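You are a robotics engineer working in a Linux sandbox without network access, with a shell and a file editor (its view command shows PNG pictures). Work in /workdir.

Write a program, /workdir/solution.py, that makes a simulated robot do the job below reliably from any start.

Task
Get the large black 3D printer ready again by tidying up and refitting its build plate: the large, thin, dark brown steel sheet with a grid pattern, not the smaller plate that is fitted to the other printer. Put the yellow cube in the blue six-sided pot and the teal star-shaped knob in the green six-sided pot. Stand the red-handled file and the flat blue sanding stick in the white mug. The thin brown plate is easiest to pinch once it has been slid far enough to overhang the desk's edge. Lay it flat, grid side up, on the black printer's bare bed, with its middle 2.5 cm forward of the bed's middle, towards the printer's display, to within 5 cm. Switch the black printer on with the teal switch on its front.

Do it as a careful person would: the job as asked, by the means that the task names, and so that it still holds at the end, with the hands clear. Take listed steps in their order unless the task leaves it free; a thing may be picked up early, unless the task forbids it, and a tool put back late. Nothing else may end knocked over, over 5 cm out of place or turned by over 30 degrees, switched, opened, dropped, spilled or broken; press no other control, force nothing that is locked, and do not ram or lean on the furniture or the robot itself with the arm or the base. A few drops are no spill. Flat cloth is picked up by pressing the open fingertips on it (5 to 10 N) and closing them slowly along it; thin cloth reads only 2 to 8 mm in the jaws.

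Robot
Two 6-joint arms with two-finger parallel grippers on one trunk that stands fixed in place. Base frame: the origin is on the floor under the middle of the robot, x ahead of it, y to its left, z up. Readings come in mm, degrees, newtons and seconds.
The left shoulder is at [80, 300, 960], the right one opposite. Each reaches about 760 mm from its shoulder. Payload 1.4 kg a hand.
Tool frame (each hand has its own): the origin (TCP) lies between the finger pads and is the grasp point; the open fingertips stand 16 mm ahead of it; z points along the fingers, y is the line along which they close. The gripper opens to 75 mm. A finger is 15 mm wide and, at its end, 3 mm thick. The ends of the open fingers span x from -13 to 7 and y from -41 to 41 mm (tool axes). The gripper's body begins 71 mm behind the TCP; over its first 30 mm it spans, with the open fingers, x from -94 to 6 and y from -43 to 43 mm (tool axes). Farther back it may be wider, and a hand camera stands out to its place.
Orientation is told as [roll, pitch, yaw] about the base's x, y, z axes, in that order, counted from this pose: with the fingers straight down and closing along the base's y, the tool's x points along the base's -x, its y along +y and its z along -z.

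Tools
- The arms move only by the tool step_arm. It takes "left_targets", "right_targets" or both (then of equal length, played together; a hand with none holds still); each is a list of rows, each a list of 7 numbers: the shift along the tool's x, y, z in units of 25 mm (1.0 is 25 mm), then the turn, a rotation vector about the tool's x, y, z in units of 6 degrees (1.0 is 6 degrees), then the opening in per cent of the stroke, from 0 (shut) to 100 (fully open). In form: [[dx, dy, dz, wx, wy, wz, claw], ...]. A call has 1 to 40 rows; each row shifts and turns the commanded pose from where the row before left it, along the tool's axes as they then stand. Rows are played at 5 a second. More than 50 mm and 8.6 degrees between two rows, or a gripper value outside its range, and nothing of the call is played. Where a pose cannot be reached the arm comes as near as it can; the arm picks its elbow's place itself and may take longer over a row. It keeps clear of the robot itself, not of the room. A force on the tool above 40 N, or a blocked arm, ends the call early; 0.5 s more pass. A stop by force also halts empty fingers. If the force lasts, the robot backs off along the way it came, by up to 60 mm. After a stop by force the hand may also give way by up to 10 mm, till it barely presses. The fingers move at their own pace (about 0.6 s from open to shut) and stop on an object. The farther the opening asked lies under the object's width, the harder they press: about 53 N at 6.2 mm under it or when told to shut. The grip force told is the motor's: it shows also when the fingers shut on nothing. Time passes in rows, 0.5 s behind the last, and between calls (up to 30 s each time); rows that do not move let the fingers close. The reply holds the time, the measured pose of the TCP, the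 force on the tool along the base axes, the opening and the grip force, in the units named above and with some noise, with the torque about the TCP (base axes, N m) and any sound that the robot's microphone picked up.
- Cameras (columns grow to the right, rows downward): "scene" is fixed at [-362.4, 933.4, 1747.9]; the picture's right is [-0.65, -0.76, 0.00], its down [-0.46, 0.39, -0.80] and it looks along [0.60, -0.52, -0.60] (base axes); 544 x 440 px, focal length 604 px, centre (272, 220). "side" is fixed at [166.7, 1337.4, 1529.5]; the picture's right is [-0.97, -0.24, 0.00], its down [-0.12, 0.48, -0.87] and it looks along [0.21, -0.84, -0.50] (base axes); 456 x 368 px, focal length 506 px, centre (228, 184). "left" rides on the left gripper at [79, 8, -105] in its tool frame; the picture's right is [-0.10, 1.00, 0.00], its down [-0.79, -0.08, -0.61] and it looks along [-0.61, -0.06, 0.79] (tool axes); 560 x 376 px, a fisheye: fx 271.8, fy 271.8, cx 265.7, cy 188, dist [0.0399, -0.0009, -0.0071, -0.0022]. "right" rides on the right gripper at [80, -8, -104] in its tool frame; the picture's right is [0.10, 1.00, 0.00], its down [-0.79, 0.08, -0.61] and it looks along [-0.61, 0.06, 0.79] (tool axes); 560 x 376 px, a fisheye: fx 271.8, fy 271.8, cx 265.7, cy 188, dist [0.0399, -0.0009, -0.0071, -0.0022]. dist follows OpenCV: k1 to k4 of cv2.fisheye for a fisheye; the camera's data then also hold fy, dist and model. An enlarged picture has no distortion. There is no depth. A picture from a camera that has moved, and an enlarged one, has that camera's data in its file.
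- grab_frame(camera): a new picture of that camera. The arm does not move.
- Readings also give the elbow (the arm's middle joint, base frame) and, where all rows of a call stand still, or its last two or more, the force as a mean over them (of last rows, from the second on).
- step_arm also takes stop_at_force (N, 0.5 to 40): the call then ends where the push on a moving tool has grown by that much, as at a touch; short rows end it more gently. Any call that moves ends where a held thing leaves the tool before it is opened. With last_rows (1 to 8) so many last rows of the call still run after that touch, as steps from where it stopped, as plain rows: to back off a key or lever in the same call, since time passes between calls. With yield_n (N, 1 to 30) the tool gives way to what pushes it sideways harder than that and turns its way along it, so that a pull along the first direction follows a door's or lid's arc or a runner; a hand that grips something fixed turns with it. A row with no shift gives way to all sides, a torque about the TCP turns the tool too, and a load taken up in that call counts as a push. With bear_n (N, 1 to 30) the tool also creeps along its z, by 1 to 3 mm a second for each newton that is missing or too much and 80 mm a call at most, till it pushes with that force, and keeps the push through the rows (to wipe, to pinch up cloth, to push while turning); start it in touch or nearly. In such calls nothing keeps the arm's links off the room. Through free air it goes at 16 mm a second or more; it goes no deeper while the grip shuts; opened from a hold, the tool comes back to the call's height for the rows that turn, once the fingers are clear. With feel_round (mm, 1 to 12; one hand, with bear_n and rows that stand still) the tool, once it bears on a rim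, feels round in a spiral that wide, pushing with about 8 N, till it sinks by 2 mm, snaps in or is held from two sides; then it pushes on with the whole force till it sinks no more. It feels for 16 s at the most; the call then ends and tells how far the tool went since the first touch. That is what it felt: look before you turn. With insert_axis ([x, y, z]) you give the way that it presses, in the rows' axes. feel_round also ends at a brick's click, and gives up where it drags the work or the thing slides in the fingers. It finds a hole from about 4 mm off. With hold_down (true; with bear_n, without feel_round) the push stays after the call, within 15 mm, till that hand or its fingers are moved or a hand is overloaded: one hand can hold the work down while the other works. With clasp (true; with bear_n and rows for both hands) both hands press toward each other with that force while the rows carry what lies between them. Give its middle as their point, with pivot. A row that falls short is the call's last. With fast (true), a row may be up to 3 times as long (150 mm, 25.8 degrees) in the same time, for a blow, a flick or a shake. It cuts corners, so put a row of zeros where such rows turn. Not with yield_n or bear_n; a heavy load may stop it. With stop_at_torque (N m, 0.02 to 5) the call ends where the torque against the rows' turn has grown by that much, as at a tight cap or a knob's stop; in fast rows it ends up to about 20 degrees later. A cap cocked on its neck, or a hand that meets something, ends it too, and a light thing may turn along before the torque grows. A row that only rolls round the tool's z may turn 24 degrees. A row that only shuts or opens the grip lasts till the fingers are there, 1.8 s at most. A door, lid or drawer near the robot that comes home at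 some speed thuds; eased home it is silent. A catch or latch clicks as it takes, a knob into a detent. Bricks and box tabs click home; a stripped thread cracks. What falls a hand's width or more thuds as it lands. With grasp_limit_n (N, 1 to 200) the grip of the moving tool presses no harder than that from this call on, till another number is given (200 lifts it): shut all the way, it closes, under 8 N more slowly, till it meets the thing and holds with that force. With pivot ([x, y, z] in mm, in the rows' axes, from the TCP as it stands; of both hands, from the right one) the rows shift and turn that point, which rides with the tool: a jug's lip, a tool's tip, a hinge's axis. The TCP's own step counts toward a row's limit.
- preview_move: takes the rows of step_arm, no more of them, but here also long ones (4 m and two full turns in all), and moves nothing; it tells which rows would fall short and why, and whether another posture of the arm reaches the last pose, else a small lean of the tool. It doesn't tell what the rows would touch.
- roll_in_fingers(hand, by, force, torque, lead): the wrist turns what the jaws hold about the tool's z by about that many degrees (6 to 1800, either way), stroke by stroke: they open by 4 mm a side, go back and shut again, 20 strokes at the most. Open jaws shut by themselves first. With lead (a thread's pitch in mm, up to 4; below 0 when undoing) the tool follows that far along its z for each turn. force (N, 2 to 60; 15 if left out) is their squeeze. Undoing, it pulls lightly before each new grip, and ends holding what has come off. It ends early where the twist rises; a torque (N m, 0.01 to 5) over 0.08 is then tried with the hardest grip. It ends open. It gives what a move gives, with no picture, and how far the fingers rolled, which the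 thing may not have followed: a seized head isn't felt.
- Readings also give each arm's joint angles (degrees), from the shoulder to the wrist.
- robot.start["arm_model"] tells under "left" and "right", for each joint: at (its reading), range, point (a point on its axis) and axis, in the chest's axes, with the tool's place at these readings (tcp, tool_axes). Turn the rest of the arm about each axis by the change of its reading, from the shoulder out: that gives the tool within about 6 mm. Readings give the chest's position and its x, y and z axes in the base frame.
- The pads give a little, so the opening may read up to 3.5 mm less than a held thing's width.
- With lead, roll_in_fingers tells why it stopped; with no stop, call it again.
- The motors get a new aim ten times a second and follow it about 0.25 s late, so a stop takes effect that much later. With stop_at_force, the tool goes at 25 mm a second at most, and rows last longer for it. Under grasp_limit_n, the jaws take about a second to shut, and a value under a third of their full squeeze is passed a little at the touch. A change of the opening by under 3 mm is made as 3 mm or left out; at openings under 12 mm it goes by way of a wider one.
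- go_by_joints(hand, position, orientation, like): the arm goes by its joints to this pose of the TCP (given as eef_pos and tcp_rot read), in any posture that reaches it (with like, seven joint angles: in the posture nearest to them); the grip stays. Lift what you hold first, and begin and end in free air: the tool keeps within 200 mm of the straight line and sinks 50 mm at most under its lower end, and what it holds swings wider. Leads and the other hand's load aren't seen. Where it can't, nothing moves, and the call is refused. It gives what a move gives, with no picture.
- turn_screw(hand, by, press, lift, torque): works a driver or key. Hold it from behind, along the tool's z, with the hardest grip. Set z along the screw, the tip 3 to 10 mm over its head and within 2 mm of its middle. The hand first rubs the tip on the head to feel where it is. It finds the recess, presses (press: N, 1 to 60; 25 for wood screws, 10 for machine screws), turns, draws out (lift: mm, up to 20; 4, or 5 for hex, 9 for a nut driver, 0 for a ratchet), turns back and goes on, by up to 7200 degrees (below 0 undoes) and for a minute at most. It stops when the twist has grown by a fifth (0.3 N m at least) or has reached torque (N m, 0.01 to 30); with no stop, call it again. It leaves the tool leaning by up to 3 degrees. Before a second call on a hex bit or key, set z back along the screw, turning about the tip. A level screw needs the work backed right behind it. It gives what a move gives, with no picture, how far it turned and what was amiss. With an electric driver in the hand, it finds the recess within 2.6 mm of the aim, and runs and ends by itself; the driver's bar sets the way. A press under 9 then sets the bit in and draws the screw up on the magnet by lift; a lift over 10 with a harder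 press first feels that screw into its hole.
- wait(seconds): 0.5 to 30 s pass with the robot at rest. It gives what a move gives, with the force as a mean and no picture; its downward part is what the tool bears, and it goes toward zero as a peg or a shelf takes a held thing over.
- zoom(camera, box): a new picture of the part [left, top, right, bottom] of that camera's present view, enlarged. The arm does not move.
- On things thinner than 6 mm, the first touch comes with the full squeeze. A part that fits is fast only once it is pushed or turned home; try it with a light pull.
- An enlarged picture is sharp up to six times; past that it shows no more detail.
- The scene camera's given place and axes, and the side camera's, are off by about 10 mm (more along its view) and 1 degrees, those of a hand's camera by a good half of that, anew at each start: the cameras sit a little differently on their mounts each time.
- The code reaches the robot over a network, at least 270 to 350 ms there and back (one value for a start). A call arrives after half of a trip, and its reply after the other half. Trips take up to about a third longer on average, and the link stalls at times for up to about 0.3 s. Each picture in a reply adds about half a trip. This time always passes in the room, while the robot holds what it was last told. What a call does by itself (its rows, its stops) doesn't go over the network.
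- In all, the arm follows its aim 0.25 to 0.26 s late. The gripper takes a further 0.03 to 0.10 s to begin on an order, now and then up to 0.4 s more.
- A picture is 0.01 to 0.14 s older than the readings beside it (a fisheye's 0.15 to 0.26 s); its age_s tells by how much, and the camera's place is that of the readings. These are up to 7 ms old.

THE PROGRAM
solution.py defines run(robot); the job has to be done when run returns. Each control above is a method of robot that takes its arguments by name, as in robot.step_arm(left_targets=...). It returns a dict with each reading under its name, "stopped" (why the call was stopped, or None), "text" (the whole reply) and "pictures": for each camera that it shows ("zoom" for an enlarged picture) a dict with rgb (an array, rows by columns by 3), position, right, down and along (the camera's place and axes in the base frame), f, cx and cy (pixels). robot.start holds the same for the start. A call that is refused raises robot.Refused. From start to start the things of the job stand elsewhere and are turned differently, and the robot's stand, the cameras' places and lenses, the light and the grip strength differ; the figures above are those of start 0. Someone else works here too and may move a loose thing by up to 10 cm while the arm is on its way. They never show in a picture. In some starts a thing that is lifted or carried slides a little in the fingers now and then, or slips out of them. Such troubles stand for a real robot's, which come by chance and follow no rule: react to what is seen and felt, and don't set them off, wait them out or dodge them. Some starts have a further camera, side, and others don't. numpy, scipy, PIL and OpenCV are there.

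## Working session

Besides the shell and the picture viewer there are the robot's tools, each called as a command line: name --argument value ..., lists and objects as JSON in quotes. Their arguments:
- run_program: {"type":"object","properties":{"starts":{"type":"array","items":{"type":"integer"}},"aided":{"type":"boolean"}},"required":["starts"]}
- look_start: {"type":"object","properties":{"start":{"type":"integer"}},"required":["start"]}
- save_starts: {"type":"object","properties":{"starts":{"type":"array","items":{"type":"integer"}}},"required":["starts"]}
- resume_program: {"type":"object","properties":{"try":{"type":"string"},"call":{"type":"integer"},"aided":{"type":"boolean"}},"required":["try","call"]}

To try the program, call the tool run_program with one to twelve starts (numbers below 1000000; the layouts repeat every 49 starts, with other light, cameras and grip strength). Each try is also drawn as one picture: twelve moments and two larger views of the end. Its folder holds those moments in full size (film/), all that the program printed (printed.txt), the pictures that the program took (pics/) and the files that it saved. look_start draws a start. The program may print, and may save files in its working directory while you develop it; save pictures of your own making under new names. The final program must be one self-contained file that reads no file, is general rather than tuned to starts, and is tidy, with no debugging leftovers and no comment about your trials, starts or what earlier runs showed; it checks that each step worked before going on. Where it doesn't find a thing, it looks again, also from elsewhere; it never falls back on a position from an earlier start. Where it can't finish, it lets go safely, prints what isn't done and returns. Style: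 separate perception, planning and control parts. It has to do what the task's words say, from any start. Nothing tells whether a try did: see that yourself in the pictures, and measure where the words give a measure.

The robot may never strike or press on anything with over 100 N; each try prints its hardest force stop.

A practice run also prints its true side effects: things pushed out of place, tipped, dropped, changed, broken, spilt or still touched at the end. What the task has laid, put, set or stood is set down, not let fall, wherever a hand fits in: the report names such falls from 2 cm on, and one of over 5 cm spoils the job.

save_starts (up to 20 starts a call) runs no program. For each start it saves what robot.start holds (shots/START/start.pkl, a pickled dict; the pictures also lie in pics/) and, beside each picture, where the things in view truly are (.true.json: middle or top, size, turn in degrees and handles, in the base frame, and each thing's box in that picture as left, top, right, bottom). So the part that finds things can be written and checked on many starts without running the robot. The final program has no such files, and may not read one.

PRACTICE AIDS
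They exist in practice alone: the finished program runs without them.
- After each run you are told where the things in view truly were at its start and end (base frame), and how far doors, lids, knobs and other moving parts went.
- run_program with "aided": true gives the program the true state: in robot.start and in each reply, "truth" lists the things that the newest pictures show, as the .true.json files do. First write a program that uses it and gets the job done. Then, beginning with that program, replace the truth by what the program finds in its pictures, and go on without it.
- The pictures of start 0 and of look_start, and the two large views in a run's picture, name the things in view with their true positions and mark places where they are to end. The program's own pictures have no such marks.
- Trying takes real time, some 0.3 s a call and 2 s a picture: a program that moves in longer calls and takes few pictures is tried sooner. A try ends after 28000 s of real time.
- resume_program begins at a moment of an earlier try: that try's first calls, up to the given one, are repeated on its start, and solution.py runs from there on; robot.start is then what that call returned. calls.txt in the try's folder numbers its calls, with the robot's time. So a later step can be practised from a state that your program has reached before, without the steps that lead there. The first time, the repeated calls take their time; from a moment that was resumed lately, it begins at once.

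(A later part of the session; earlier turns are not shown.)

```bash
cd /workdir; ls; ls dev src runs | head -100; cat dev/dbg.py; cat dev/inj.py; cat dev/build.py
```

```text
dev
pics
runs
shots
solution.py
src
start0
v
dev:
build.py
cam.py
col.py
col2.py
dbg.py
e1.py
e2.py
e3.py
e4.py
e5.py
e6.py
ed.py
fing.py
fit1.py
fit2.py
fr.py
inj.py
jj.py
kin.py
lg.sh
lib0.py
mont.py
mountstat.py
off.py
pr.py
rv.py
sm.py
t1.py
t10.py
t11.py
t12.py
t13.py
t14.py
t2.py
t3.py
t4.py
t5.py
t6.py
t7.py
t8.py
t9.py
tab.py

runs:
004_start0
005_start0
005_start8
006_start0
007_start0
007_start3
007_start44
007_start5
008_start0
008_start3
008_start44
008_start5
009_start10
009_start12
009_start17
009_start19
009_start30
009_start34
009_start44
009_start48
010_start0
010_start12
011_start0
012_start1
012_start2
012_start3
012_start4
013_start10
013_start12
013_start19
013_start5
013_start6
013_start7
014_start19
014_start20
014_start30
014_start34
014_start44
014_start6
015_start44
016_start44
017_start106
017_start109
017_start113
017_start124
017_start129
017_start146
017_start20
017_start44
018_start109
019_start109
020_start200
020_start201
020_start202
020_start203
import pickle, time, traceback, functools
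np.set_printoptions(precision=1,suppress=True,linewidth=220)
_OUT=open('out.txt','w');_S={'t':0.0,'n':0,'truth':{},'depth':0,'views':[]}
def _p(*a): print('%6.1f #%d'%(_S['t'],_S['n']),'  '*_S['depth'],*a,file=_OUT,flush=True)
_TN={'yellow cube':'test cube','teal knob':'printed star knob','file':'hand file','sanding stick':'sanding stick'}
def _held(job):
    t=_S.pop('fresh',None);k=job.holding
    if not (t and k): return []
    f=job.left.pose@job.held;c=apply(f,(np.mean(k.span),0,k.height/2));d=np.array(t['centre'])-c
    out=['| d',d,'foot',t['foot_top_z'][0]]
    if k.is_rod:
        L=np.ptp(k.span);e=t['foot_top_z'][1]-t['foot_top_z'][0];R=math.hypot(L,k.height)
        out+=['el %.0f/%.0f'%(abs(math.degrees(math.asin(f[2,0]))),math.degrees(math.asin(min(1,e/R))-math.atan2(k.height,L))),'tilt %.0f/%d'%(math.degrees(math.acos(f[2,2])),t['tilt'])]
    return out
_tk=Arm._take
def _take(s,r): s.reply=r;_tk(s,r)
Arm._take=_take
_ji=Job.__init__
def _jinit(s,r): _ji(s,r);_S['job']=s
Job.__init__=_jinit
class _Robot:
    def __init__(s,r): s.r=r;s.start=r.start;s.Refused=r.Refused;s.note(r.start)
    def note(s,rep):
        _S['t']=rep.get('time',_S['t'])
        for t in rep.get('truth',[]) or []:
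            k=t['name']+(str(round(t['yaw']/8)) if 'pot' in t['name'] else '');old=_S['truth'].get(k);_S['truth'][k]=t
            f=lambda t:(t.get('centre'),t.get('yaw'),t.get('tilt'),t.get('foot_top_z'),t.get('now'))
            job=_S.get('job');hold=job and job.holding and _TN[job.holding.name]==k
            if old is not None and f(old)!=f(t) and not hold and any(w in k for w in ('cube','knob','file','stick','pot','mug','plate','portal','spool','switch')):
                if 'now' in t or 'centre' not in t or np.abs(np.subtract(t['centre'],old['centre'])).max()>1.5: _p('   TRUTH',k,*f(t))
                else: _S['truth'][k]=dict(t,centre=old['centre'])
            if hold: _S['fresh']=t
    def __getattr__(s,n):
        def call(**k):
            rep=getattr(s.r,n)(**k);_S['n']+=1;s.note(rep)
            if rep.get('stopped'): _p('STOP',rep['stopped'])
            for l in rep['text'].splitlines():
                if n=='step_arm' and not l.startswith(('time','left_','right_','chest')) and 'joints allow' not in l and l!=rep.get('stopped'): _p('TEXT',l[:200])
            return rep
        return call
def _wrap(cls,name,show=None):
    f=getattr(cls,name)
    def g(self,*a,**k):
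        if show is None: _p(name,*[getattr(x,'name',getattr(x,'side','')) for x in a]);_S['depth']+=1
        try: r=f(self,*a,**k)
        except Trouble as e:
            if show is None: _p('!',e)
            raise
        finally:
            if show is None: _S['depth']-=1
        if show: show(self,r,*a,**k)
        return r
    setattr(cls,name,g)
for _n in 'find_printer survey_printer find_plate calibrate survey pick put_in_pot stand_in_mug locate hand_over carry_plate seat_plate switch_on let_go pinch_tab'.split(): _wrap(Job,_n)
def _arm(a): return (a.side[0],a.pose[:3,3].round().astype(int),'F',np.array(a.reply[a.side+'_force']).round().astype(int),'w',a.width,*(_held(_S['job']) if a.side=='left' else []))
_wrap(Job,'straight',lambda s,r,a,*g,**k:_p('st',*_arm(a),'err',(a.pose-g[-1])[:3,3],'%.1f'%np.linalg.norm(difference(a.pose,g[-1])[3:])))
_wrap(Job,'travel',lambda s,r,a,g,**k:_p('tr',*_arm(a),'q',a.joints.round().astype(int)))
_wrap(Arm,'grip',lambda s,r,*a,**k:_p('grip',a,*_arm(s)))
def _look(s,v,a):
    _p('look',len(_S['views']),'plate',v.saw_plate,s.calibration.state[40:],)
    _S['views'].append((v.side,v.raw,v.joints,v.opening,v.pose,v.mount,v.saw_plate,_S['n'],dict(_S['truth']),s.holding and s.holding.name,s.held,{k.name:f for k,f in s.scene.frames.items()},s.calibration.state.copy()))
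_wrap(Job,'look',_look)
_st=Job.straight
def _straight(s,arm,*g,**k):
    _st(s,arm,*g,**k)
    if EXTRA_LOOKS and arm is s.left and s.holding and s.holding.is_rod and apart(arm.pose,s.scene.frames[MUG])<70: s.look(arm)
Job.straight=_straight
EXTRA_LOOKS=False
_vi=View.__init__
def _init(s,side,lens,rgb,*a): _vi(s,side,lens,rgb,*a);s.raw=rgb
View.__init__=_init
def _fn(name,show):
    f=globals()[name]
    def g(*a,**k):
        r=f(*a,**k);show(r,*a,**k);return r
    globals()[name]=g
_fn('find',lambda r,v,kind,*a:r[1]>0.3 and _p('  find',kind.name,'%.2f'%r[1],r[0][:3,3],'%.0f'%heading(r[0][:2,0])))
_fn('shows_inside',lambda r,*a:_p('  inside',r))
_fn('rod_lean',lambda r,*a:r is not None and _p('  lean',r))
_fn('hidden_by_mug',lambda r,*a:_p('  hidden',r))
_fn('switch_travel',lambda r,*a:_p('  travel',r))
_fn('plate_on_bed',lambda r,v,e:_p('  on bed',e[:3,3],None if r is None else (r[:3,3],heading(r[:2,0]))))
_wrap(Calibration,'use_fingers',lambda s,r,v:_p('  fingers',r,s.state[s.SLOTS[v[0].side]][6:12]))
_J=[]
_fo=Arm.follow
def _follow(s,path,speed=180.0,offset=0.0):
    q0=s.joints.copy();w0=s.way.copy();a0=s.kinematics.solve(s.aim);_fo(s,path,speed,offset)
    j=_S['job'];_J.append(dict(n=_S['n'],side=s.side,q0=q0,w0=w0,a0=a0,path=np.array(path),aim=s.kinematics.solve(s.aim),q=s.joints.copy(),way=s.way.copy(),speed=speed,offset=offset,hold=bool(j.holding and s.side=='left' or j.way_back),F=s.reply[s.side+'_force']))
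Arm.follow=_follow
_se=Arm.settle
def _settle(s,q,*a):
    t=s.kinematics.forward(q);n=_S['n'];e=(s.reading-t)[:3,3];_se(s,q,*a);_p('settle',_S['n']-n,e,(s.reading-t)[:3,3])
Arm.settle=_settle
_run=run
def run(robot):
    try:
        r=_Robot(robot);_run(r)
        if 'truth' in robot.start: r.grab_frame(camera='scene');_p([(k,t.get('now')) for k,t in _S['truth'].items() if 'now' in t])
    except Exception:
        traceback.print_exc(file=_OUT);print(traceback.format_exc()[-600:])
    finally:
        pickle.dump(_J,open('joints.pkl','wb'));_p('end');print('time',_S['t'])
        pickle.dump(({h:robot.start['pictures'][h] for h in ('left','right')},_S['views']),open('views.pkl','wb'))
import pickle, time, traceback, functools
np.set_printoptions(precision=1,suppress=True,linewidth=220)
_OUT=open('out.txt','w');_S={'t':0.0,'n':0,'truth':{},'depth':0,'views':[]}
def _p(*a): print('%6.1f #%d'%(_S['t'],_S['n']),'  '*_S['depth'],*a,file=_OUT,flush=True)
_TN={'yellow cube':'test cube','teal knob':'printed star knob','file':'hand file','sanding stick':'sanding stick'}
def _held(job):
    t=_S.pop('fresh',None);k=job.holding
    if not (t and k): return []
    f=job.left.pose@job.held;c=apply(f,(np.mean(k.span),0,k.height/2));d=np.array(t['centre'])-c
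    out=['| d',d,'foot',t['foot_top_z'][0]]
    if k.is_rod:
        L=np.ptp(k.span);e=t['foot_top_z'][1]-t['foot_top_z'][0];R=math.hypot(L,k.height)
        out+=['el %.0f/%.0f'%(abs(math.degrees(math.asin(f[2,0]))),math.degrees(math.asin(min(1,e/R))-math.atan2(k.height,L))),'tilt %.0f/%d'%(math.degrees(math.acos(f[2,2])),t['tilt'])]
    return out
_tk=Arm._take
def _take(s,r): s.reply=r;_tk(s,r)
Arm._take=_take
_ji=Job.__init__
def _jinit(s,r): _ji(s,r);_S['job']=s
Job.__init__=_jinit
class _Robot:
    def __init__(s,r): s.r=r;s.start=r.start;s.Refused=r.Refused;s.note(r.start)
    def note(s,rep):
        _S['t']=rep.get('time',_S['t'])
        for t in rep.get('truth',[]) or []:
            k=t['name']+(str(round(t['yaw']/8)) if 'pot' in t['name'] else '');old=_S['truth'].get(k);_S['truth'][k]=t
            f=lambda t:(t.get('centre'),t.get('yaw'),t.get('tilt'),t.get('foot_top_z'),t.get('now'))
            job=_S.get('job');hold=job and job.holding and _TN[job.holding.name]==k
            if old is not None and f(old)!=f(t) and not hold and any(w in k for w in ('cube','knob','file','stick','pot','mug','plate','portal','spool','switch')):
                if 'now' in t or 'centre' not in t or np.abs(np.subtract(t['centre'],old['centre'])).max()>1.5: _p('   TRUTH',k,*f(t))
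                else: _S['truth'][k]=dict(t,centre=old['centre'])
            if hold: _S['fresh']=t
    def __getattr__(s,n):
        def call(**k):
            rep=getattr(s.r,n)(**k);_S['n']+=1;s.note(rep)
            if rep.get('stopped'): _p('STOP',rep['stopped'])
            for l in rep['text'].splitlines():
                if n=='step_arm' and not l.startswith(('time','left_','right_','chest')) and 'joints allow' not in l and l!=rep.get('stopped'): _p('TEXT',l[:200])
            return rep
        return call
def _wrap(cls,name,show=None):
    f=getattr(cls,name)
    def g(self,*a,**k):
        if show is None: _p(name,*[getattr(x,'name',getattr(x,'side','')) for x in a]);_S['depth']+=1
        try: r=f(self,*a,**k)
        except Trouble as e:
            if show is None: _p('!',e)
            raise
        finally:
            if show is None: _S['depth']-=1
        if show: show(self,r,*a,**k)
        return r
    setattr(cls,name,g)
for _n in 'find_printer survey_printer find_plate calibrate survey pick put_in_pot stand_in_mug locate hand_over carry_plate seat_plate switch_on let_go pinch_tab'.split(): _wrap(Job,_n)
def _arm(a): return (a.side[0],a.pose[:3,3].round().astype(int),'F',np.array(a.reply[a.side+'_force']).round().astype(int),'w',a.width,*(_held(_S['job']) if a.side=='left' else []))
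_wrap(Job,'straight',lambda s,r,a,*g,**k:_p('st',*_arm(a),'err',(a.pose-g[-1])[:3,3],'%.1f'%np.linalg.norm(difference(a.pose,g[-1])[3:])))
_wrap(Job,'travel',lambda s,r,a,g,**k:_p('tr',*_arm(a),'q',a.joints.round().astype(int)))
_wrap(Arm,'grip',lambda s,r,*a,**k:_p('grip',a,*_arm(s)))
def _look(s,v,a):
    _p('look',len(_S['views']),'plate',v.saw_plate,s.calibration.state[40:],)
    _S['views'].append((v.side,v.raw,v.joints,v.opening,v.pose,v.mount,v.saw_plate,_S['n'],dict(_S['truth']),s.holding and s.holding.name,s.held,{k.name:f for k,f in s.scene.frames.items()},s.calibration.state.copy()))
_wrap(Job,'look',_look)
_st=Job.straight
def _straight(s,arm,*g,**k):
    _st(s,arm,*g,**k)
    if EXTRA_LOOKS and arm is s.left and s.holding and s.holding.is_rod and apart(arm.pose,s.scene.frames[MUG])<70: s.look(arm)
Job.straight=_straight
EXTRA_LOOKS=False
_vi=View.__init__
def _init(s,side,lens,rgb,*a): _vi(s,side,lens,rgb,*a);s.raw=rgb
View.__init__=_init
def _fn(name,show):
    f=globals()[name]
    def g(*a,**k):
        r=f(*a,**k);show(r,*a,**k);return r
    globals()[name]=g
_fn('find',lambda r,v,kind,*a:r[1]>0.3 and _p('  find',kind.name,'%.2f'%r[1],r[0][:3,3],'%.0f'%heading(r[0][:2,0])))
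_fn('shows_inside',lambda r,*a:_p('  inside',r))
_fn('rod_lean',lambda r,*a:r is not None and _p('  lean',r))
_fn('hidden_by_mug',lambda r,*a:_p('  hidden',r))
_fn('switch_travel',lambda r,*a:_p('  travel',r))
_fn('plate_on_bed',lambda r,v,e:_p('  on bed',e[:3,3],None if r is None else (r[:3,3],heading(r[:2,0]))))
_wrap(Calibration,'use_fingers',lambda s,r,v:_p('  fingers',r,s.state[s.SLOTS[v[0].side]][6:12]))
_J=[]
_fo=Arm.follow
def _follow(s,path,speed=180.0,offset=0.0):
    q0=s.joints.copy();w0=s.way.copy();a0=s.kinematics.solve(s.aim);_fo(s,path,speed,offset)
    j=_S['job'];_J.append(dict(n=_S['n'],side=s.side,q0=q0,w0=w0,a0=a0,path=np.array(path),aim=s.kinematics.solve(s.aim),q=s.joints.copy(),way=s.way.copy(),speed=speed,offset=offset,hold=bool(j.holding and s.side=='left' or j.way_back),F=s.reply[s.side+'_force']))
Arm.follow=_follow
_se=Arm.settle
def _settle(s,q,*a):
    t=s.kinematics.forward(q);n=_S['n'];e=(s.reading-t)[:3,3];_se(s,q,*a);_p('settle',_S['n']-n,e,(s.reading-t)[:3,3])
Arm.settle=_settle
_run=run
def run(robot):
    try:
        r=_Robot(robot);_run(r)
        if 'truth' in robot.start: r.grab_frame(camera='scene');_p([(k,t.get('now')) for k,t in _S['truth'].items() if 'now' in t])
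    except Exception:
        traceback.print_exc(file=_OUT);print(traceback.format_exc()[-600:])
    finally:
        pickle.dump(_J,open('joints.pkl','wb'));_p('end');print('time',_S['t'])
        pickle.dump(({h:robot.start['pictures'][h] for h in ('left','right')},_S['views']),open('views.pkl','wb'))

# ---- fault injection: open the fingers for a moment somewhere along a carry ----
import random
_send0=Arm._send
_INJ={}
def _send(s,aims):
    job=_S.get('job')
    if not _INJ:
        rnd=random.Random(int(s.robot.start['pictures']['left']['rgb'].sum()))
        for k in HOLDERS: _INJ[k]=[rnd.choice([1,1,2,2] if not k.is_rod else [1,1,2,3]),rnd.uniform(0.15,0.9)]
    k=job and s is job.left and job.holding
    if k and len(aims)>3:
        _INJ[k][0]-=1
        if _INJ[k][0]==0:
            _send0(s,aims[:max(1,int(len(aims)*_INJ[k][1]))]);_p('INJECT drop',k.name,s.pose[:3,3])
            s.opening=s.width+12;_send0(s,[s.aim]);s.opening=0.0;_send0(s,[s.aim])
            raise Trouble('injected slip')
    _send0(s,aims)
Arm._send=_send
import glob,sys
def source(extra=None, upto='99'):
    s=''.join(open(f).read().rstrip('\n')+'\n\n\n' for f in sorted(glob.glob('/workdir/src/*.py')) if f.split('/')[-1][:2]<=upto)
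    if extra: s+=open(extra).read()
    return s.rstrip('\n')+'\n'
if __name__=='__main__':
    open('/workdir/solution.py','w').write(source(sys.argv[1] if len(sys.argv)>1 else None))
```

```bash
cd /workdir; cat src/00_geometry.py src/10_shapes.py src/20_camera.py
```

```text
"""Tidy a 3D printer's build plate, lay it on the printer's bed and switch the printer on.

Units are millimetres and degrees; poses are 4 x 4 matrices in the robot's base frame.
Parts: geometry and known shapes, perception, planning, control, and the job itself.
"""
import itertools
import math
from dataclasses import dataclass, replace

import cv2
import numpy as np
from scipy.ndimage import binary_fill_holes, map_coordinates


class Trouble(Exception):
    """A step did not go as planned."""


# ======================================================================================
# Geometry
# ======================================================================================

UP = np.array([0.0, 0.0, 1.0])
FINGERS_DOWN = np.diag([-1.0, 1.0, -1.0])


def rot(x=0.0, y=0.0, z=0.0):
    """Rotation matrix of a rotation vector."""
    return cv2.Rodrigues(np.radians([x, y, z], dtype=float))[0]


def rotvec(matrix):
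    return np.degrees(cv2.Rodrigues(np.ascontiguousarray(matrix[:3, :3]))[0].ravel())


def pose(position=(0.0, 0.0, 0.0), rotation=None):
    result = np.eye(4)
    result[:3, 3] = position
    if rotation is not None:
        result[:3, :3] = rotation
    return result


def inverse(frame):
    back = frame[:3, :3].T
    return pose(-back @ frame[:3, 3], back)


def apply(frame, points):
    return np.asarray(points, float) @ frame[:3, :3].T + frame[:3, 3]


def shifted(frame, by):
    return pose(frame[:3, 3] + by, frame[:3, :3])


def nudge(six):
    """Small pose from three shifts and a rotation vector."""
    return pose(six[:3], rot(*six[3:]))


def difference(start, end):
    """The six numbers that nudge start onto end, in start's axes."""
    step = inverse(start) @ end
    return np.r_[step[:3, 3], rotvec(step)]


def gap(start, end):
    """Distance between two poses, with a degree counted as five millimetres."""
    step = difference(start, end)
    return max(np.linalg.norm(step[:3]), 5 * np.linalg.norm(step[3:]))


def apart(first, second):
    """Level distance between two poses."""
    return float(np.linalg.norm(first[:2, 3] - second[:2, 3]))


def between(start, end, part):
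    turn = rotvec(start[:3, :3].T @ end[:3, :3])
    return pose(start[:3, 3] + part * (end[:3, 3] - start[:3, 3]), start[:3, :3] @ rot(*(part * turn)))


def hand_axes(yaw, pitch=0.0, lean=0.0):
    """Fingers pitched away from the camera's side and leant along the closing line."""
    return rot(z=yaw) @ rot(x=lean) @ rot(y=-pitch) @ FINGERS_DOWN


def heading(vector):
    return math.degrees(math.atan2(vector[1], vector[0]))


def level(frame, height):
    """The frame put upright at a height, with its place and heading kept."""
    return pose((*frame[:2, 3], height), rot(z=heading(frame[:2, 0])))


def wrap(angle, period=360.0):
    return (angle + period / 2) % period - period / 2


def box_points(xs, ys, zs):
    return np.array(list(itertools.product(xs, ys, zs)), float)


def ring(radius, height, sides):
    angles = np.arange(sides) * 2 * np.pi / sides
    return np.c_[radius * np.cos(angles), radius * np.sin(angles), np.full(sides, float(height))]


class Kinematics:
    """One arm. Joints: azimuth, shoulder, elbow, wrist pitch, wrist bend and roll."""

    SHOULDER_OUT, UPPER_ARM, FOREARM, ELBOW_KINK = 20.0, 264.0, 252.3, 13.7
    WRIST_LINK, HAND_LENGTH, TCP_OFFSET = 74.0, 166.2, 44.2
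    LOW = np.array([-140.0, -88.0, 24.0, -88.0, -88.0, -118.0])
    HIGH = np.array([140.0, 118.0, 175.0, 88.0, 88.0, 118.0])

    def __init__(self, root):
        self.root = np.asarray(root, float)

    def chain(self, joints):
        """Tool pose; elbow, wrist and hand joints; the axis of the wrist's bend."""
        azimuth, shoulder, elbow, pitch, bend, roll = np.radians(joints)
        out = np.array([math.cos(azimuth), math.sin(azimuth), 0.0])
        across = np.array([-out[1], out[0], 0.0])

        def along(angle):
            return math.sin(angle) * out + math.cos(angle) * UP

        link = shoulder + elbow + pitch
        at_elbow = self.root + self.SHOULDER_OUT * out + self.UPPER_ARM * along(shoulder)
        at_wrist = at_elbow + self.FOREARM * along(shoulder + elbow - math.radians(self.ELBOW_KINK))
        at_hand = at_wrist + self.WRIST_LINK * along(link)
        z = math.cos(bend) * along(link) + math.sin(bend) * across
        x0 = along(link + math.pi / 2)
        y0 = math.cos(bend) * across - math.sin(bend) * along(link)
        x = math.cos(roll) * x0 + math.sin(roll) * y0
        y = math.cos(roll) * y0 - math.sin(roll) * x0
        tool = pose(at_hand + self.HAND_LENGTH * z + self.TCP_OFFSET * x, np.array([x, y, z]).T)
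        return tool, (at_elbow, at_wrist, at_hand), x0

    def forward(self, joints):
        return self.chain(joints)[0]

    def solve(self, tool):
        """Joints for a tool pose; the arm is stretched towards one that is too far away."""
        x, y, z = tool[:3, :3].T
        hand = tool[:3, 3] - self.TCP_OFFSET * x - self.HAND_LENGTH * z - self.root
        azimuth = math.atan2(hand[1], hand[0])
        cos, sin = math.cos(azimuth), math.sin(azimuth)
        bend = math.asin(max(-1.0, min(1.0, z[1] * cos - z[0] * sin)))
        link = math.atan2(z[0] * cos + z[1] * sin, z[2]) % (2 * math.pi)
        out = math.hypot(hand[0], hand[1]) - self.SHOULDER_OUT - self.WRIST_LINK * math.sin(link)
        up = hand[2] - self.WRIST_LINK * math.cos(link)
        span, a, b = math.hypot(out, up), self.UPPER_ARM, self.FOREARM
        fold = math.acos(max(-1.0, min(1.0, (span * span - a * a - b * b) / (2 * a * b))))
        shoulder = math.atan2(out, up) - math.atan2(b * math.sin(fold), a + b * math.cos(fold))
        elbow = fold + math.radians(self.ELBOW_KINK)
        x0 = np.array([cos * math.cos(link), sin * math.cos(link), -math.sin(link)])
        roll = math.atan2(-(y @ x0), x @ x0)
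        return np.degrees([azimuth, shoulder, elbow, link - shoulder - elbow, bend, roll])

    def margin(self, joints):
        """Degrees left to the joints' ends; the elbow's end is taken short of the stretched arm."""
        return min((joints - self.LOW).min(), (self.HIGH - joints).min())

    def stretch(self, joints):
        """How sharply the elbow answers a change of reach: 1 when it is square, more as it straightens."""
        return 1 / math.sin(math.radians(np.clip(joints[2] - self.ELBOW_KINK, 10.0, 90.0)))

    def gravity_torques(self, joints):
        """Rough torque of the arm's own weight on the three pitch joints, in N m."""
        azimuth = math.radians(joints[0])
        out = np.array([math.cos(azimuth), math.sin(azimuth), 0.0])
        tool, (elbow, wrist, hand), _ = self.chain(joints)
        e, w, h, t = ((p - self.root) @ out - self.SHOULDER_OUT for p in (elbow, wrist, hand, tool[:3, 3]))
        masses = np.array([1.3, 1.0, 0.85, 0.7])
        places = np.array([e / 2, (e + w) / 2, h, (h + t) / 2])
        return 9.8e-3 * np.array([masses @ places, masses[1:] @ (places[1:] - e), masses[2:] @ (places[2:] - w)])


# ======================================================================================
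# Known shapes
# ======================================================================================

DESK = 740.0              # The world's frame is put where the desk top is seen, at this height.
PLATE_TOP = DESK + 1.0
SHEET_DEPTH, SHEET_WIDTH = 250.0, 300.0
TAB_DEPTH, TAB_WIDTH, TAB_HEIGHT = 25.0, 80.0, 12.0
TAB_X = -(SHEET_DEPTH + TAB_DEPTH) / 2   # The plate's origin is under the middle of its sheet.
FULL_OPENING, TIP = 75.0, 16.0

FINGER_Z = np.array([-53.0, -41.0, -30.0, -25.0, -20.0, -15.0, -10.0, -5.0, 0.0, 5.0, 10.0, 13.0])
FINGER_THICKNESS = np.array([23.7, 19.0, 14.4, 12.5, 10.3, 8.2, 6.6, 5.7, 4.8, 3.8, 2.8, 2.4])
FINGER_FACE = 6.3


def gripper_parts(opening):
    """Convex pieces of the gripper that its own camera sees, in the tool's frame."""
    half = opening / 2
    slices = ((16.0, -4.0, 2.0), (10.0, -15.0, 2.8), (-10.0, -27.0, 6.6), (-30.0, -39.0, 14.4),
              (-53.0, -55.0, 23.7), (-72.0, -70.0, 21.0))
    parts = [box_points((-94.0, 8.0), (-46.0, 46.0), (-100.0, -64.0))]
    for side in (-1, 1):
        rims = [box_points((back, FINGER_FACE), (side * half, side * (half + thick)), (z,))
                for z, back, thick in slices]
        parts += [np.r_[a, b] for a, b in zip(rims, rims[1:])]
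    return parts


def finger_edges(opening):
    """Points along the outer front and back edges of both fingers."""
    z = np.linspace(-53.0, TIP, 24)
    thick = np.interp(z, FINGER_Z, FINGER_THICKNESS)
    back = np.interp(z, (-53, -30, -10, 10, TIP), (-55, -39, -27, -15, -4))
    return np.concatenate([np.c_[x, side * (opening / 2 + share * thick), z]
                           for side in (-1, 1) for x, share in ((np.full(24, FINGER_FACE), 1.0), (back, 0.4))])


def finger_outline(opening):
    """Points on the fingers' outer edges and tips, and the direction in which each edge runs."""
    z = np.linspace(-50.0, 12.0, 32)
    thick = np.interp(z, FINGER_Z, FINGER_THICKNESS)
    points, runs = [], []
    for side in (-1, 1):
        points.append(np.c_[np.full(32, FINGER_FACE), side * (opening / 2 + thick), z])
        runs.append(-side * np.c_[np.zeros(32), side * np.gradient(thick, z), np.ones(32)])
        points.append(np.tile([6.0, side * (opening / 2 + 0.7), 15.3], (4, 1)))
        runs.append(np.tile([0.0, 1.0, 0.0], (4, 1)))
    return np.concatenate(points), np.concatenate(runs)


def plate_outline():
    """Points round the sheet, bar the tab, and the direction in which each edge runs."""
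    x, y = SHEET_DEPTH / 2, SHEET_WIDTH / 2
    corners = np.array([[-x, -y, 0.7], [-x, y, 0.7], [x, y, 0.7], [x, -y, 0.7]])
    points, runs = [], []
    for start, end in zip(corners, np.roll(corners, -1, axis=0)):
        points.append(start + np.linspace(0.03, 0.97, 40)[:, None] * (end - start))
        runs.append(np.tile((end - start) / np.linalg.norm(end - start), (40, 1)))
    points, runs = np.concatenate(points), np.concatenate(runs)
    free = (points[:, 0] > 1 - x) | (np.abs(points[:, 1]) > TAB_WIDTH / 2 + 15)
    return points[free], runs[free]


def drum(radius, low, high, sides=16):
    return np.r_[ring(radius, low, sides), ring(radius, high, sides)]


def knob_parts():
    """Five lobes and the hub."""
    angles = np.radians(np.arange(-36, 37, 9))
    rim = (17.5 + 3 * np.cos(5 * angles))[:, None] * np.c_[np.cos(angles), np.sin(angles)]
    lobe = np.array([(x, y, z) for x, y in (*rim, (0, 0)) for z in (0, 12)])
    return [lobe @ rot(z=turn) for turn in range(0, 360, 72)] + [drum(7.5, 12, 24)]


def file_handle():
    """An oval bar with blunted ends."""
    stations = ((-34.0, 0.69), (-31.8, 1.0), (31.8, 1.0), (34.0, 0.69))
    return np.array([(x, 6.7 * size * y, 6 + 6 * size * z) for x, size in stations for y, z, _ in ring(1, 0, 12)])


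@dataclass(frozen=True, eq=False)
class Kind:
    """What a thing looks like. Its frame lies in its foot; a rod runs along x."""

    name: str
    colour: tuple           # First and last hue and least saturation; empty for a pale thing.
    parts: list             # Convex pieces that have this colour.
    period: float           # The turn after which it looks the same; 0 if its heading is of no concern.
    height: float = 0.0
    radius: float = 0.0     # Round the span below, which together make its footprint.
    span: tuple = (0.0, 0.0)
    width: float = 0.0      # Between the jaws.
    fill: float = 0.75      # The least share of its picture that has its colour.
    face: tuple = ()        # Pieces whose outline is fitted, if not all the parts.
    weights: tuple = ()     # A mix of red, green and blue that rises at that outline, if its tint doesn't do.

    def __eq__(self, other):
        """A thing is the same whichever way up it lies."""
        return isinstance(other, Kind) and self.name == other.name

    def __hash__(self):
        return hash(self.name)

    @property
    def middle(self):
        return np.concatenate(self.parts).mean(axis=0)

    @property
    def is_rod(self):
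        return self.period == 180

    @property
    def balls(self):
        """Balls that enclose it, as rows of x, y, z and radius."""
        radius = self.radius if self.is_rod else self.height / 2 + 3
        return np.array([[x, 0.0, self.height / 2, radius] for x in np.unique(np.linspace(*self.span, 6))])


POT_PARTS, POT_MOUTH, FLOOR = [np.r_[ring(27.0, 0.0, 6), ring(36.0, 56.0, 6)]], 28.5, 4.5
CUBE = Kind("yellow cube", (31, 60, 0.5), [box_points((-12.5, 12.5), (-12.5, 12.5), (0, 25))], 90,
            height=25.0, radius=16.0, width=25.0,
            face=(box_points((-12.3, 12.3), (-12.3, 12.3), (25,)),), weights=(0, -1, 0))
KNOB = Kind("teal knob", (160, 203, 0.36), knob_parts(), 72, height=24.0, radius=20.0, width=15.0, weights=(1, -1, 0))
STICK = Kind("sanding stick", (212, 245, 0.38), [box_points((-70, 70), (-9, 9), (0.5, 6.7))], 180,
             height=7.0, radius=9.0, span=(-70.0, 70.0), width=18.0)
FILE = Kind("file", (345, 6, 0.5), [file_handle()], 180,
            height=12.0, radius=7.0, span=(-35.0, 125.0), width=14.0, weights=(-1, 2, -1))
BLUE_POT = Kind("blue pot", (212, 335, 0.22), POT_PARTS, 60, height=56.0, radius=36.0)
GREEN_POT = Kind("green pot", (33, 158, 0.2), POT_PARTS, 60, height=56.0, radius=36.0)
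MUG = Kind("white mug", (), [np.r_[ring(34.5, 0.0, 24), drum(39.3, 5.0, 95.0, 24)]], 0,
           height=95.0, radius=39.0, fill=0.9, weights=(0.65, 0, -1.3))
MUG_HANDLE_REACH, MUG_HANDLE_TOP = 78.0, 85.0
LEANING = pose((-29.0, 0.0, FLOOR), rot(y=-57))   # In the mug's frame, with x up along a rod that rests on the rim.
HOLDERS = {CUBE: BLUE_POT, KNOB: GREEN_POT, FILE: MUG, STICK: MUG}

# How a thing may come to lie after a fall: the knob tipped on to its hub, the stick on its edge.
TUMBLED = (replace(KNOB, parts=[apply(pose((8.7, 0, 21.5), rot(y=-134)), part) for part in KNOB.parts],
                   period=360, height=36.0, width=39.0, fill=0.58),
           replace(STICK, parts=[box_points((-70, 70), (-3.2, 3.2), (0, 17))], height=17.0, width=4.5, fill=0.5))

# The printer's frame lies on the desk under its switch when that is off; x runs towards its back.
PANEL = pose((0.0, 0.0, 54.0), rot(y=-64.5))      # At the switch, with z out of the panel and x up along it.
SWITCH_TRAVEL, SWITCH_WIDTH, SWITCH_HEIGHT = 14.0, 8.0, 12.0
PRINTER = Kind("black printer", (), [apply(PANEL, box_points((-14, 26), (-152.5, -68.5), (-SWITCH_HEIGHT / 2,)))], 0,
               fill=0.9, weights=(0, -1, 0))      # It is known by its pale display.
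DESK_EDGE, PRINTER_SIDE, UPRIGHTS_FRONT = -100.0, 48.0, 237.0
BED_FRONT, BED_Y, BED_HEIGHT, SHEET_GOAL_X = 160.0, -132.0, 145.0, 260.0
PRINTER_PANEL = ((-7, 40), (-312, PRINTER_SIDE), (0, 90))
PRINTER_BED = ((BED_FRONT, 415), (-287, 23), (0, BED_HEIGHT))
PRINTER_BOXES = (((30, 425), (-312, PRINTER_SIDE), (0, 98)), ((70, 425), (-225, -40), (0, 115)),
                 ((UPRIGHTS_FRONT, 285), (67, 116), (0, 600)), ((UPRIGHTS_FRONT, 285), (-380, -331), (0, 600)),
                 ((195, 285), (-400, 135), (425, 600)), ((165, 240), (-305, -220), (395, 500)),
                 ((-40, 180), (-620, -420), (0, 220)), ((400, 600), (130, 365), (0, 240)),
                 ((520, 700), (-800, 1500), (0, 900)))    # Base, rails, frame and head; the spool, drawers and wall.
# ======================================================================================
# Perception: pictures and self-calibration
# ======================================================================================


def jacobian(function, at, step=0.01):
    here = function(at)
    return here, np.array([(function(at + change) - here) / step for change in step * np.eye(len(at))]).T


def robust_fit(residuals, start, prior, scale, rounds=3):
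    """Least squares that discounts outliers, drawn to zero by the prior's information."""
    values = np.array(start, float)
    for _ in range(rounds):
        errors, slopes = jacobian(residuals, values)
        weights = 1 / (scale ** 2 + errors ** 2)
        information = slopes.T @ (weights[:, None] * slopes)
        values -= np.linalg.solve(information + prior, slopes.T @ (weights * errors) + prior @ values)
    return values, information


class Lens:
    """A hand camera's fisheye; pixel centres have whole coordinates."""

    def __init__(self, picture):
        self.focal, self.bend = picture["f"], np.array(picture["dist"])
        self.centre = np.array([picture["cx"], picture["cy"]]) - 0.5
        self.shape = picture["rgb"].shape[:2]
        offsets = np.dstack(np.meshgrid(np.arange(self.shape[1]), np.arange(self.shape[0]))) - self.centre
        radius = np.linalg.norm(offsets, axis=-1) + 1e-9
        angles = np.linspace(0.0, 1.4, 500)
        angle = np.interp(radius, self.radius(angles), angles)
        self.rays = np.dstack([offsets * (np.sin(angle) / radius)[..., None], np.cos(angle)])
        self.lit = angle < 1.03

    def radius(self, angle):
        capped = np.minimum(angle, 1.4) ** 2
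        return self.focal * angle * np.polyval([*self.bend[::-1], 1.0], capped)

    def project(self, points):
        aside = np.hypot(points[..., 0], points[..., 1]) + 1e-9
        scale = self.radius(np.arctan2(aside, points[..., 2])) / aside
        return points[..., :2] * scale[..., None] + self.centre

    def paint(self, parts):
        """Mask of convex parts that are given in the camera's frame."""
        mask = np.zeros(self.shape, np.uint8)
        for part in parts:
            middles = (part[:, None] + part[None, ::max(1, len(part) // 8)]).reshape(-1, 3) / 2
            hull = cv2.convexHull(np.round(16 * self.project(np.r_[part, middles])).astype(np.int32))
            cv2.fillConvexPoly(mask, hull, 1, shift=4)
        return mask > 0


def grown(mask, pixels):
    disc = cv2.getStructuringElement(cv2.MORPH_ELLIPSE, (2 * pixels + 1, 2 * pixels + 1))
    return cv2.dilate(mask.astype(np.uint8), disc) > 0


def sample(image, pixels, outside=0.0):
    return map_coordinates(image, [pixels[..., 1], pixels[..., 0]], order=1, cval=outside, output=np.float32)


class View:
    """A hand camera's picture, with its estimated pose and the pixels that the gripper leaves free."""

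    def __init__(self, side, lens, rgb, joints, opening):
        self.side, self.lens, self.joints, self.opening = side, lens, joints, opening
        self.rgb = cv2.GaussianBlur(rgb.astype(np.float32), (0, 0), 0.7)
        self.warmth = self.rgb[..., 0] - self.rgb[..., 2]
        self.hue, self.saturation, self.value = cv2.split(cv2.cvtColor(self.rgb, cv2.COLOR_RGB2HSV))
        warm = self.coloured(4, 26, 0.33) & (self.warmth > 28)
        self.light, self.wood_warmth, wood_saturation = (
            float(np.median(image[warm])) if warm.sum() > 500 else usual
            for image, usual in ((self.value, 130.0), (self.warmth, 80.0), (self.saturation, 0.6)))
        self.grey = self.saturation < max(0.36, wood_saturation - 0.21)
        self.wood, self.pale = warm & ~self.grey, self.grey & (self.value > 0.45 * self.light)
        self.pose = self.mount = self.free = None
        self.saw_plate = False

    def place(self, camera, mount):
        self.pose, self.mount = camera, mount
        gripper = self.lens.paint([apply(inverse(mount), part) for part in gripper_parts(self.opening)])
        self.free = self.lens.lit & ~grown(gripper, 3)

    def hide(self, parts):
        self.free = self.free & ~grown(self.paint(parts), 4)

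    def coloured(self, first_hue, last_hue, saturation, value=18):
        return (((self.hue - first_hue) % 360 <= (last_hue - first_hue) % 360)
                & (self.saturation > saturation) & (self.value > value))

    def project(self, points):
        return self.lens.project(apply(inverse(self.pose), points))

    def paint(self, parts):
        back = inverse(self.pose)
        return self.lens.paint([apply(back, part) for part in parts])

    def shows(self, points):
        """The share of the points that lie in the free part of the picture."""
        return float(np.mean(sample(self.free, self.project(points))))

    def hit(self, rays, height):
        """Where rays, given in the camera's frame, meet a level plane."""
        rays = rays @ self.pose[:3, :3].T
        reach = (height - self.pose[2, 3]) / np.minimum(rays[..., 2], -0.01)
        return self.pose[:3, 3] + rays * reach[..., None]


@dataclass
class Fit:
    """Result of fitting an outline: six numbers, their information, and which points showed and fitted."""

    change: np.ndarray
    information: np.ndarray
    shown: np.ndarray
    good: np.ndarray

    @property
    def share(self):
        return self.good.sum() / max(1, self.shown.sum())


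def fit_outline(lens, image, free, outline, camera_at, spread, reaches, least_rise=18.0):
    """Lay an outline on the image's rises; camera_at turns the fit's numbers into the camera's pose."""
    points, runs = outline
    prior, change = np.linalg.inv(spread), np.zeros(6)

    def pixels(six, of):
        return lens.project(apply(inverse(camera_at(six)), of))

    for reach in reaches:
        places = pixels(change, points)
        along = pixels(change, points + 0.5 * runs) - places
        outward = np.c_[along[:, 1], -along[:, 0]] / (np.linalg.norm(along, axis=1)[:, None] + 1e-9)
        steps = np.arange(-reach - 1.5, reach + 1.6, 0.5)
        line = places[:, None] + steps[None, :, None] * outward[:, None]
        values = np.where(sample(free, line) > 0.99, sample(image, line), np.nan)
        rise = np.nan_to_num(values[:, 4:] - values[:, :-4])
        top = np.argmax(rise[:, 1:-1], axis=1) + 1
        before, peak, after = (rise[np.arange(len(top)), top + k] for k in (-1, 0, 1))
        offsets = steps[top + 2] + 0.25 * np.clip((before - after) / (before - 2 * peak + after - 1e-6), -2, 2)
        edges = places + offsets[:, None] * outward
        found, shown = (peak > least_rise) & (before > 0) & (after > 0), sample(free, places) > 0.99
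        if found.sum() < 12:
            return Fit(change, np.zeros((6, 6)), shown, np.zeros_like(found))

        def misses(six):
            return np.sum((pixels(six, points) - edges) * outward, axis=1)

        change, information = robust_fit(lambda six: misses(six)[found], change, prior, max(0.5, reach / 7))
    return Fit(change, information, shown, found & shown & (np.abs(misses(change)) < 0.9))


def sides_found(outline, fit):
    return int(np.sum(np.unique(outline[1][fit.good], axis=0, return_counts=True)[1] >= 8))


class Calibration:
    """Kalman filter for both arms' errors and the plate's pose, fed by the plate's and fingers' outlines.

    An arm's numbers: joint offsets (6), camera mount (6), sag (3), shift (3) and tilt (2) of its root.
    The shift is counted at the tool in the rest posture, where the readings are off by little but a turn.
    """

    ARM_MEAN = np.r_[0.0, -0.6, np.zeros(10), 0.06, 0.06, 0.25, 0.0, 0.0, 1.7, 0.0, -0.6]
    ARM_SPREAD = np.r_[0.7, 1.2, 1.2, 2.8, 1.8, 2.8, [5.0] * 3, [0.7] * 3, 0.05, 0.08, 0.3, 5.0, 5.0, 7.0, 0.6, 0.6]
    VIEW_NOISE = np.diag(np.r_[[1.0] * 3, [0.18] * 3] ** 2)
    SLOTS = {"left": slice(0, 20), "right": slice(20, 40)}
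    PLATE = slice(40, 43)
    REST = np.array([0.0, 27.0, 93.0, 60.0, 0.0, 0.0])

    def __init__(self, kinematics, mounts):
        self.kinematics, self.mounts = kinematics, mounts
        self.state = np.r_[self.ARM_MEAN, self.ARM_MEAN, np.zeros(3)]
        self.spread = np.diag(np.r_[self.ARM_SPREAD, self.ARM_SPREAD, np.ones(3)] ** 2)
        self.levers = jacobian(lambda joints: kinematics["left"].forward(joints)[:3, 3], self.REST)[1]

    def _root(self, side, errors):
        root = self.kinematics[side].root
        return pose(root + errors[15:18] - self.levers @ errors[:6], rot(*errors[18:20])) @ pose(-root)

    def _offsets(self, side, errors, joints):
        return errors[:6] + np.r_[0.0, errors[12:15] * self.kinematics[side].gravity_torques(joints), 0.0, 0.0]

    def tool(self, side, joints, state=None):
        """True pose of the tool at these joint readings."""
        errors = (self.state if state is None else state)[self.SLOTS[side]]
        return self._root(side, errors) @ self.kinematics[side].forward(joints + self._offsets(side, errors, joints))

    def joints(self, side, tool):
        """Joint readings for a true pose, and the room left to the arm's limits there."""
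        errors, arm = self.state[self.SLOTS[side]], self.kinematics[side]
        true = arm.solve(inverse(self._root(side, errors)) @ tool)
        joints = true - self._offsets(side, errors, true)
        return joints, min(arm.margin(joints), arm.margin(arm.solve(tool)) + 4)

    def mount(self, side, state=None):
        return self.mounts[side] @ nudge((self.state if state is None else state)[self.SLOTS[side]][6:12])

    def camera(self, side, joints, state=None):
        return self.tool(side, joints, state) @ self.mount(side, state)

    def plate(self, state=None):
        x, y, yaw = (self.state if state is None else state)[self.PLATE]
        return pose((x, y, DESK), rot(z=yaw))

    def put_plate(self, frame, shift=25.0, turn=6.0):
        """Forget what was known of the plate, and take it to lie about here."""
        self.state[self.PLATE] = *frame[:2, 3], heading(frame[:2, 0])
        self.spread[self.PLATE, :] = self.spread[:, self.PLATE] = 0.0
        self.spread[self.PLATE, self.PLATE] = np.diag([shift ** 2, shift ** 2, turn ** 2])

    def expect(self, predict, noise):
        """A pose that depends on the state, and the covariance of a nudge on it."""
        frame = predict(self.state)
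        _, slopes = jacobian(lambda state: difference(frame, predict(state)), self.state)
        return frame, slopes @ self.spread @ slopes.T + noise

    def learn(self, predict, noise, measured, information):
        state, noise = self.state, noise + np.linalg.inv(information + 1e-7 * np.eye(6))
        for _ in range(2):
            miss, slopes = jacobian(lambda trial: difference(measured, predict(trial)), state)
            gain = self.spread @ slopes.T @ np.linalg.inv(slopes @ self.spread @ slopes.T + noise)
            state = self.state + gain @ (slopes @ (state - self.state) - miss)
        keep = np.eye(len(state)) - gain @ slopes
        self.state, self.spread = state, keep @ self.spread @ keep.T + gain @ noise @ gain.T

    def use_fingers(self, views):
        """Find the camera's place on the hand from views of the open fingers against the desk."""
        side, lens, noise = views[0].side, views[0].lens, np.diag(np.r_[[0.5] * 3, [0.1] * 3] ** 2)
        warmest = np.max([view.warmth for view in views], axis=0)

        def predict(state):
            return self.mount(side, state)

        mount, spread = self.expect(predict, noise)
        fit = fit_outline(lens, warmest, lens.lit, finger_outline(views[0].opening),
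                          lambda six: mount @ nudge(six), spread, (26, 14, 8, 4, 2))
        if fit.share > 0.55:
            self.learn(predict, noise, mount @ nudge(fit.change), fit.information)
        return fit.share > 0.55

    def use_plate(self, view):
        """Refine everything by the plate's outline, if the view shows it where it should be."""
        def predict(state):
            return inverse(self.plate(state)) @ self.camera(view.side, view.joints, state)

        camera, spread = self.expect(predict, self.VIEW_NOISE)
        doubt = math.sqrt(np.trace(spread[:3, :3]) + 16 * np.trace(spread[3:, 3:]))
        reaches = [reach for reach in (26, 15, 8) if reach < 2.2 * doubt] + [5, 3, 2]
        outline = plate_outline()
        fit = fit_outline(view.lens, view.warmth, view.free, outline, lambda six: camera @ nudge(six), spread, reaches,
                          least_rise=min(18.0, 0.25 * view.wood_warmth))
        view.saw_plate = (fit.good.sum() >= 30 and fit.share > 0.5 and sides_found(outline, fit) >= 2 + (doubt > 45)
                          and fit.change @ np.linalg.solve(spread, fit.change) < 45)
        if view.saw_plate:
            fitted = camera @ nudge(fit.change)
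            self.learn(predict, self.VIEW_NOISE, fitted, fit.information)
            view.place(self.plate() @ fitted, self.mount(view.side))
        return view.saw_plate

    def place(self, view):
        view.place(self.camera(view.side, view.joints), self.mount(view.side))
```

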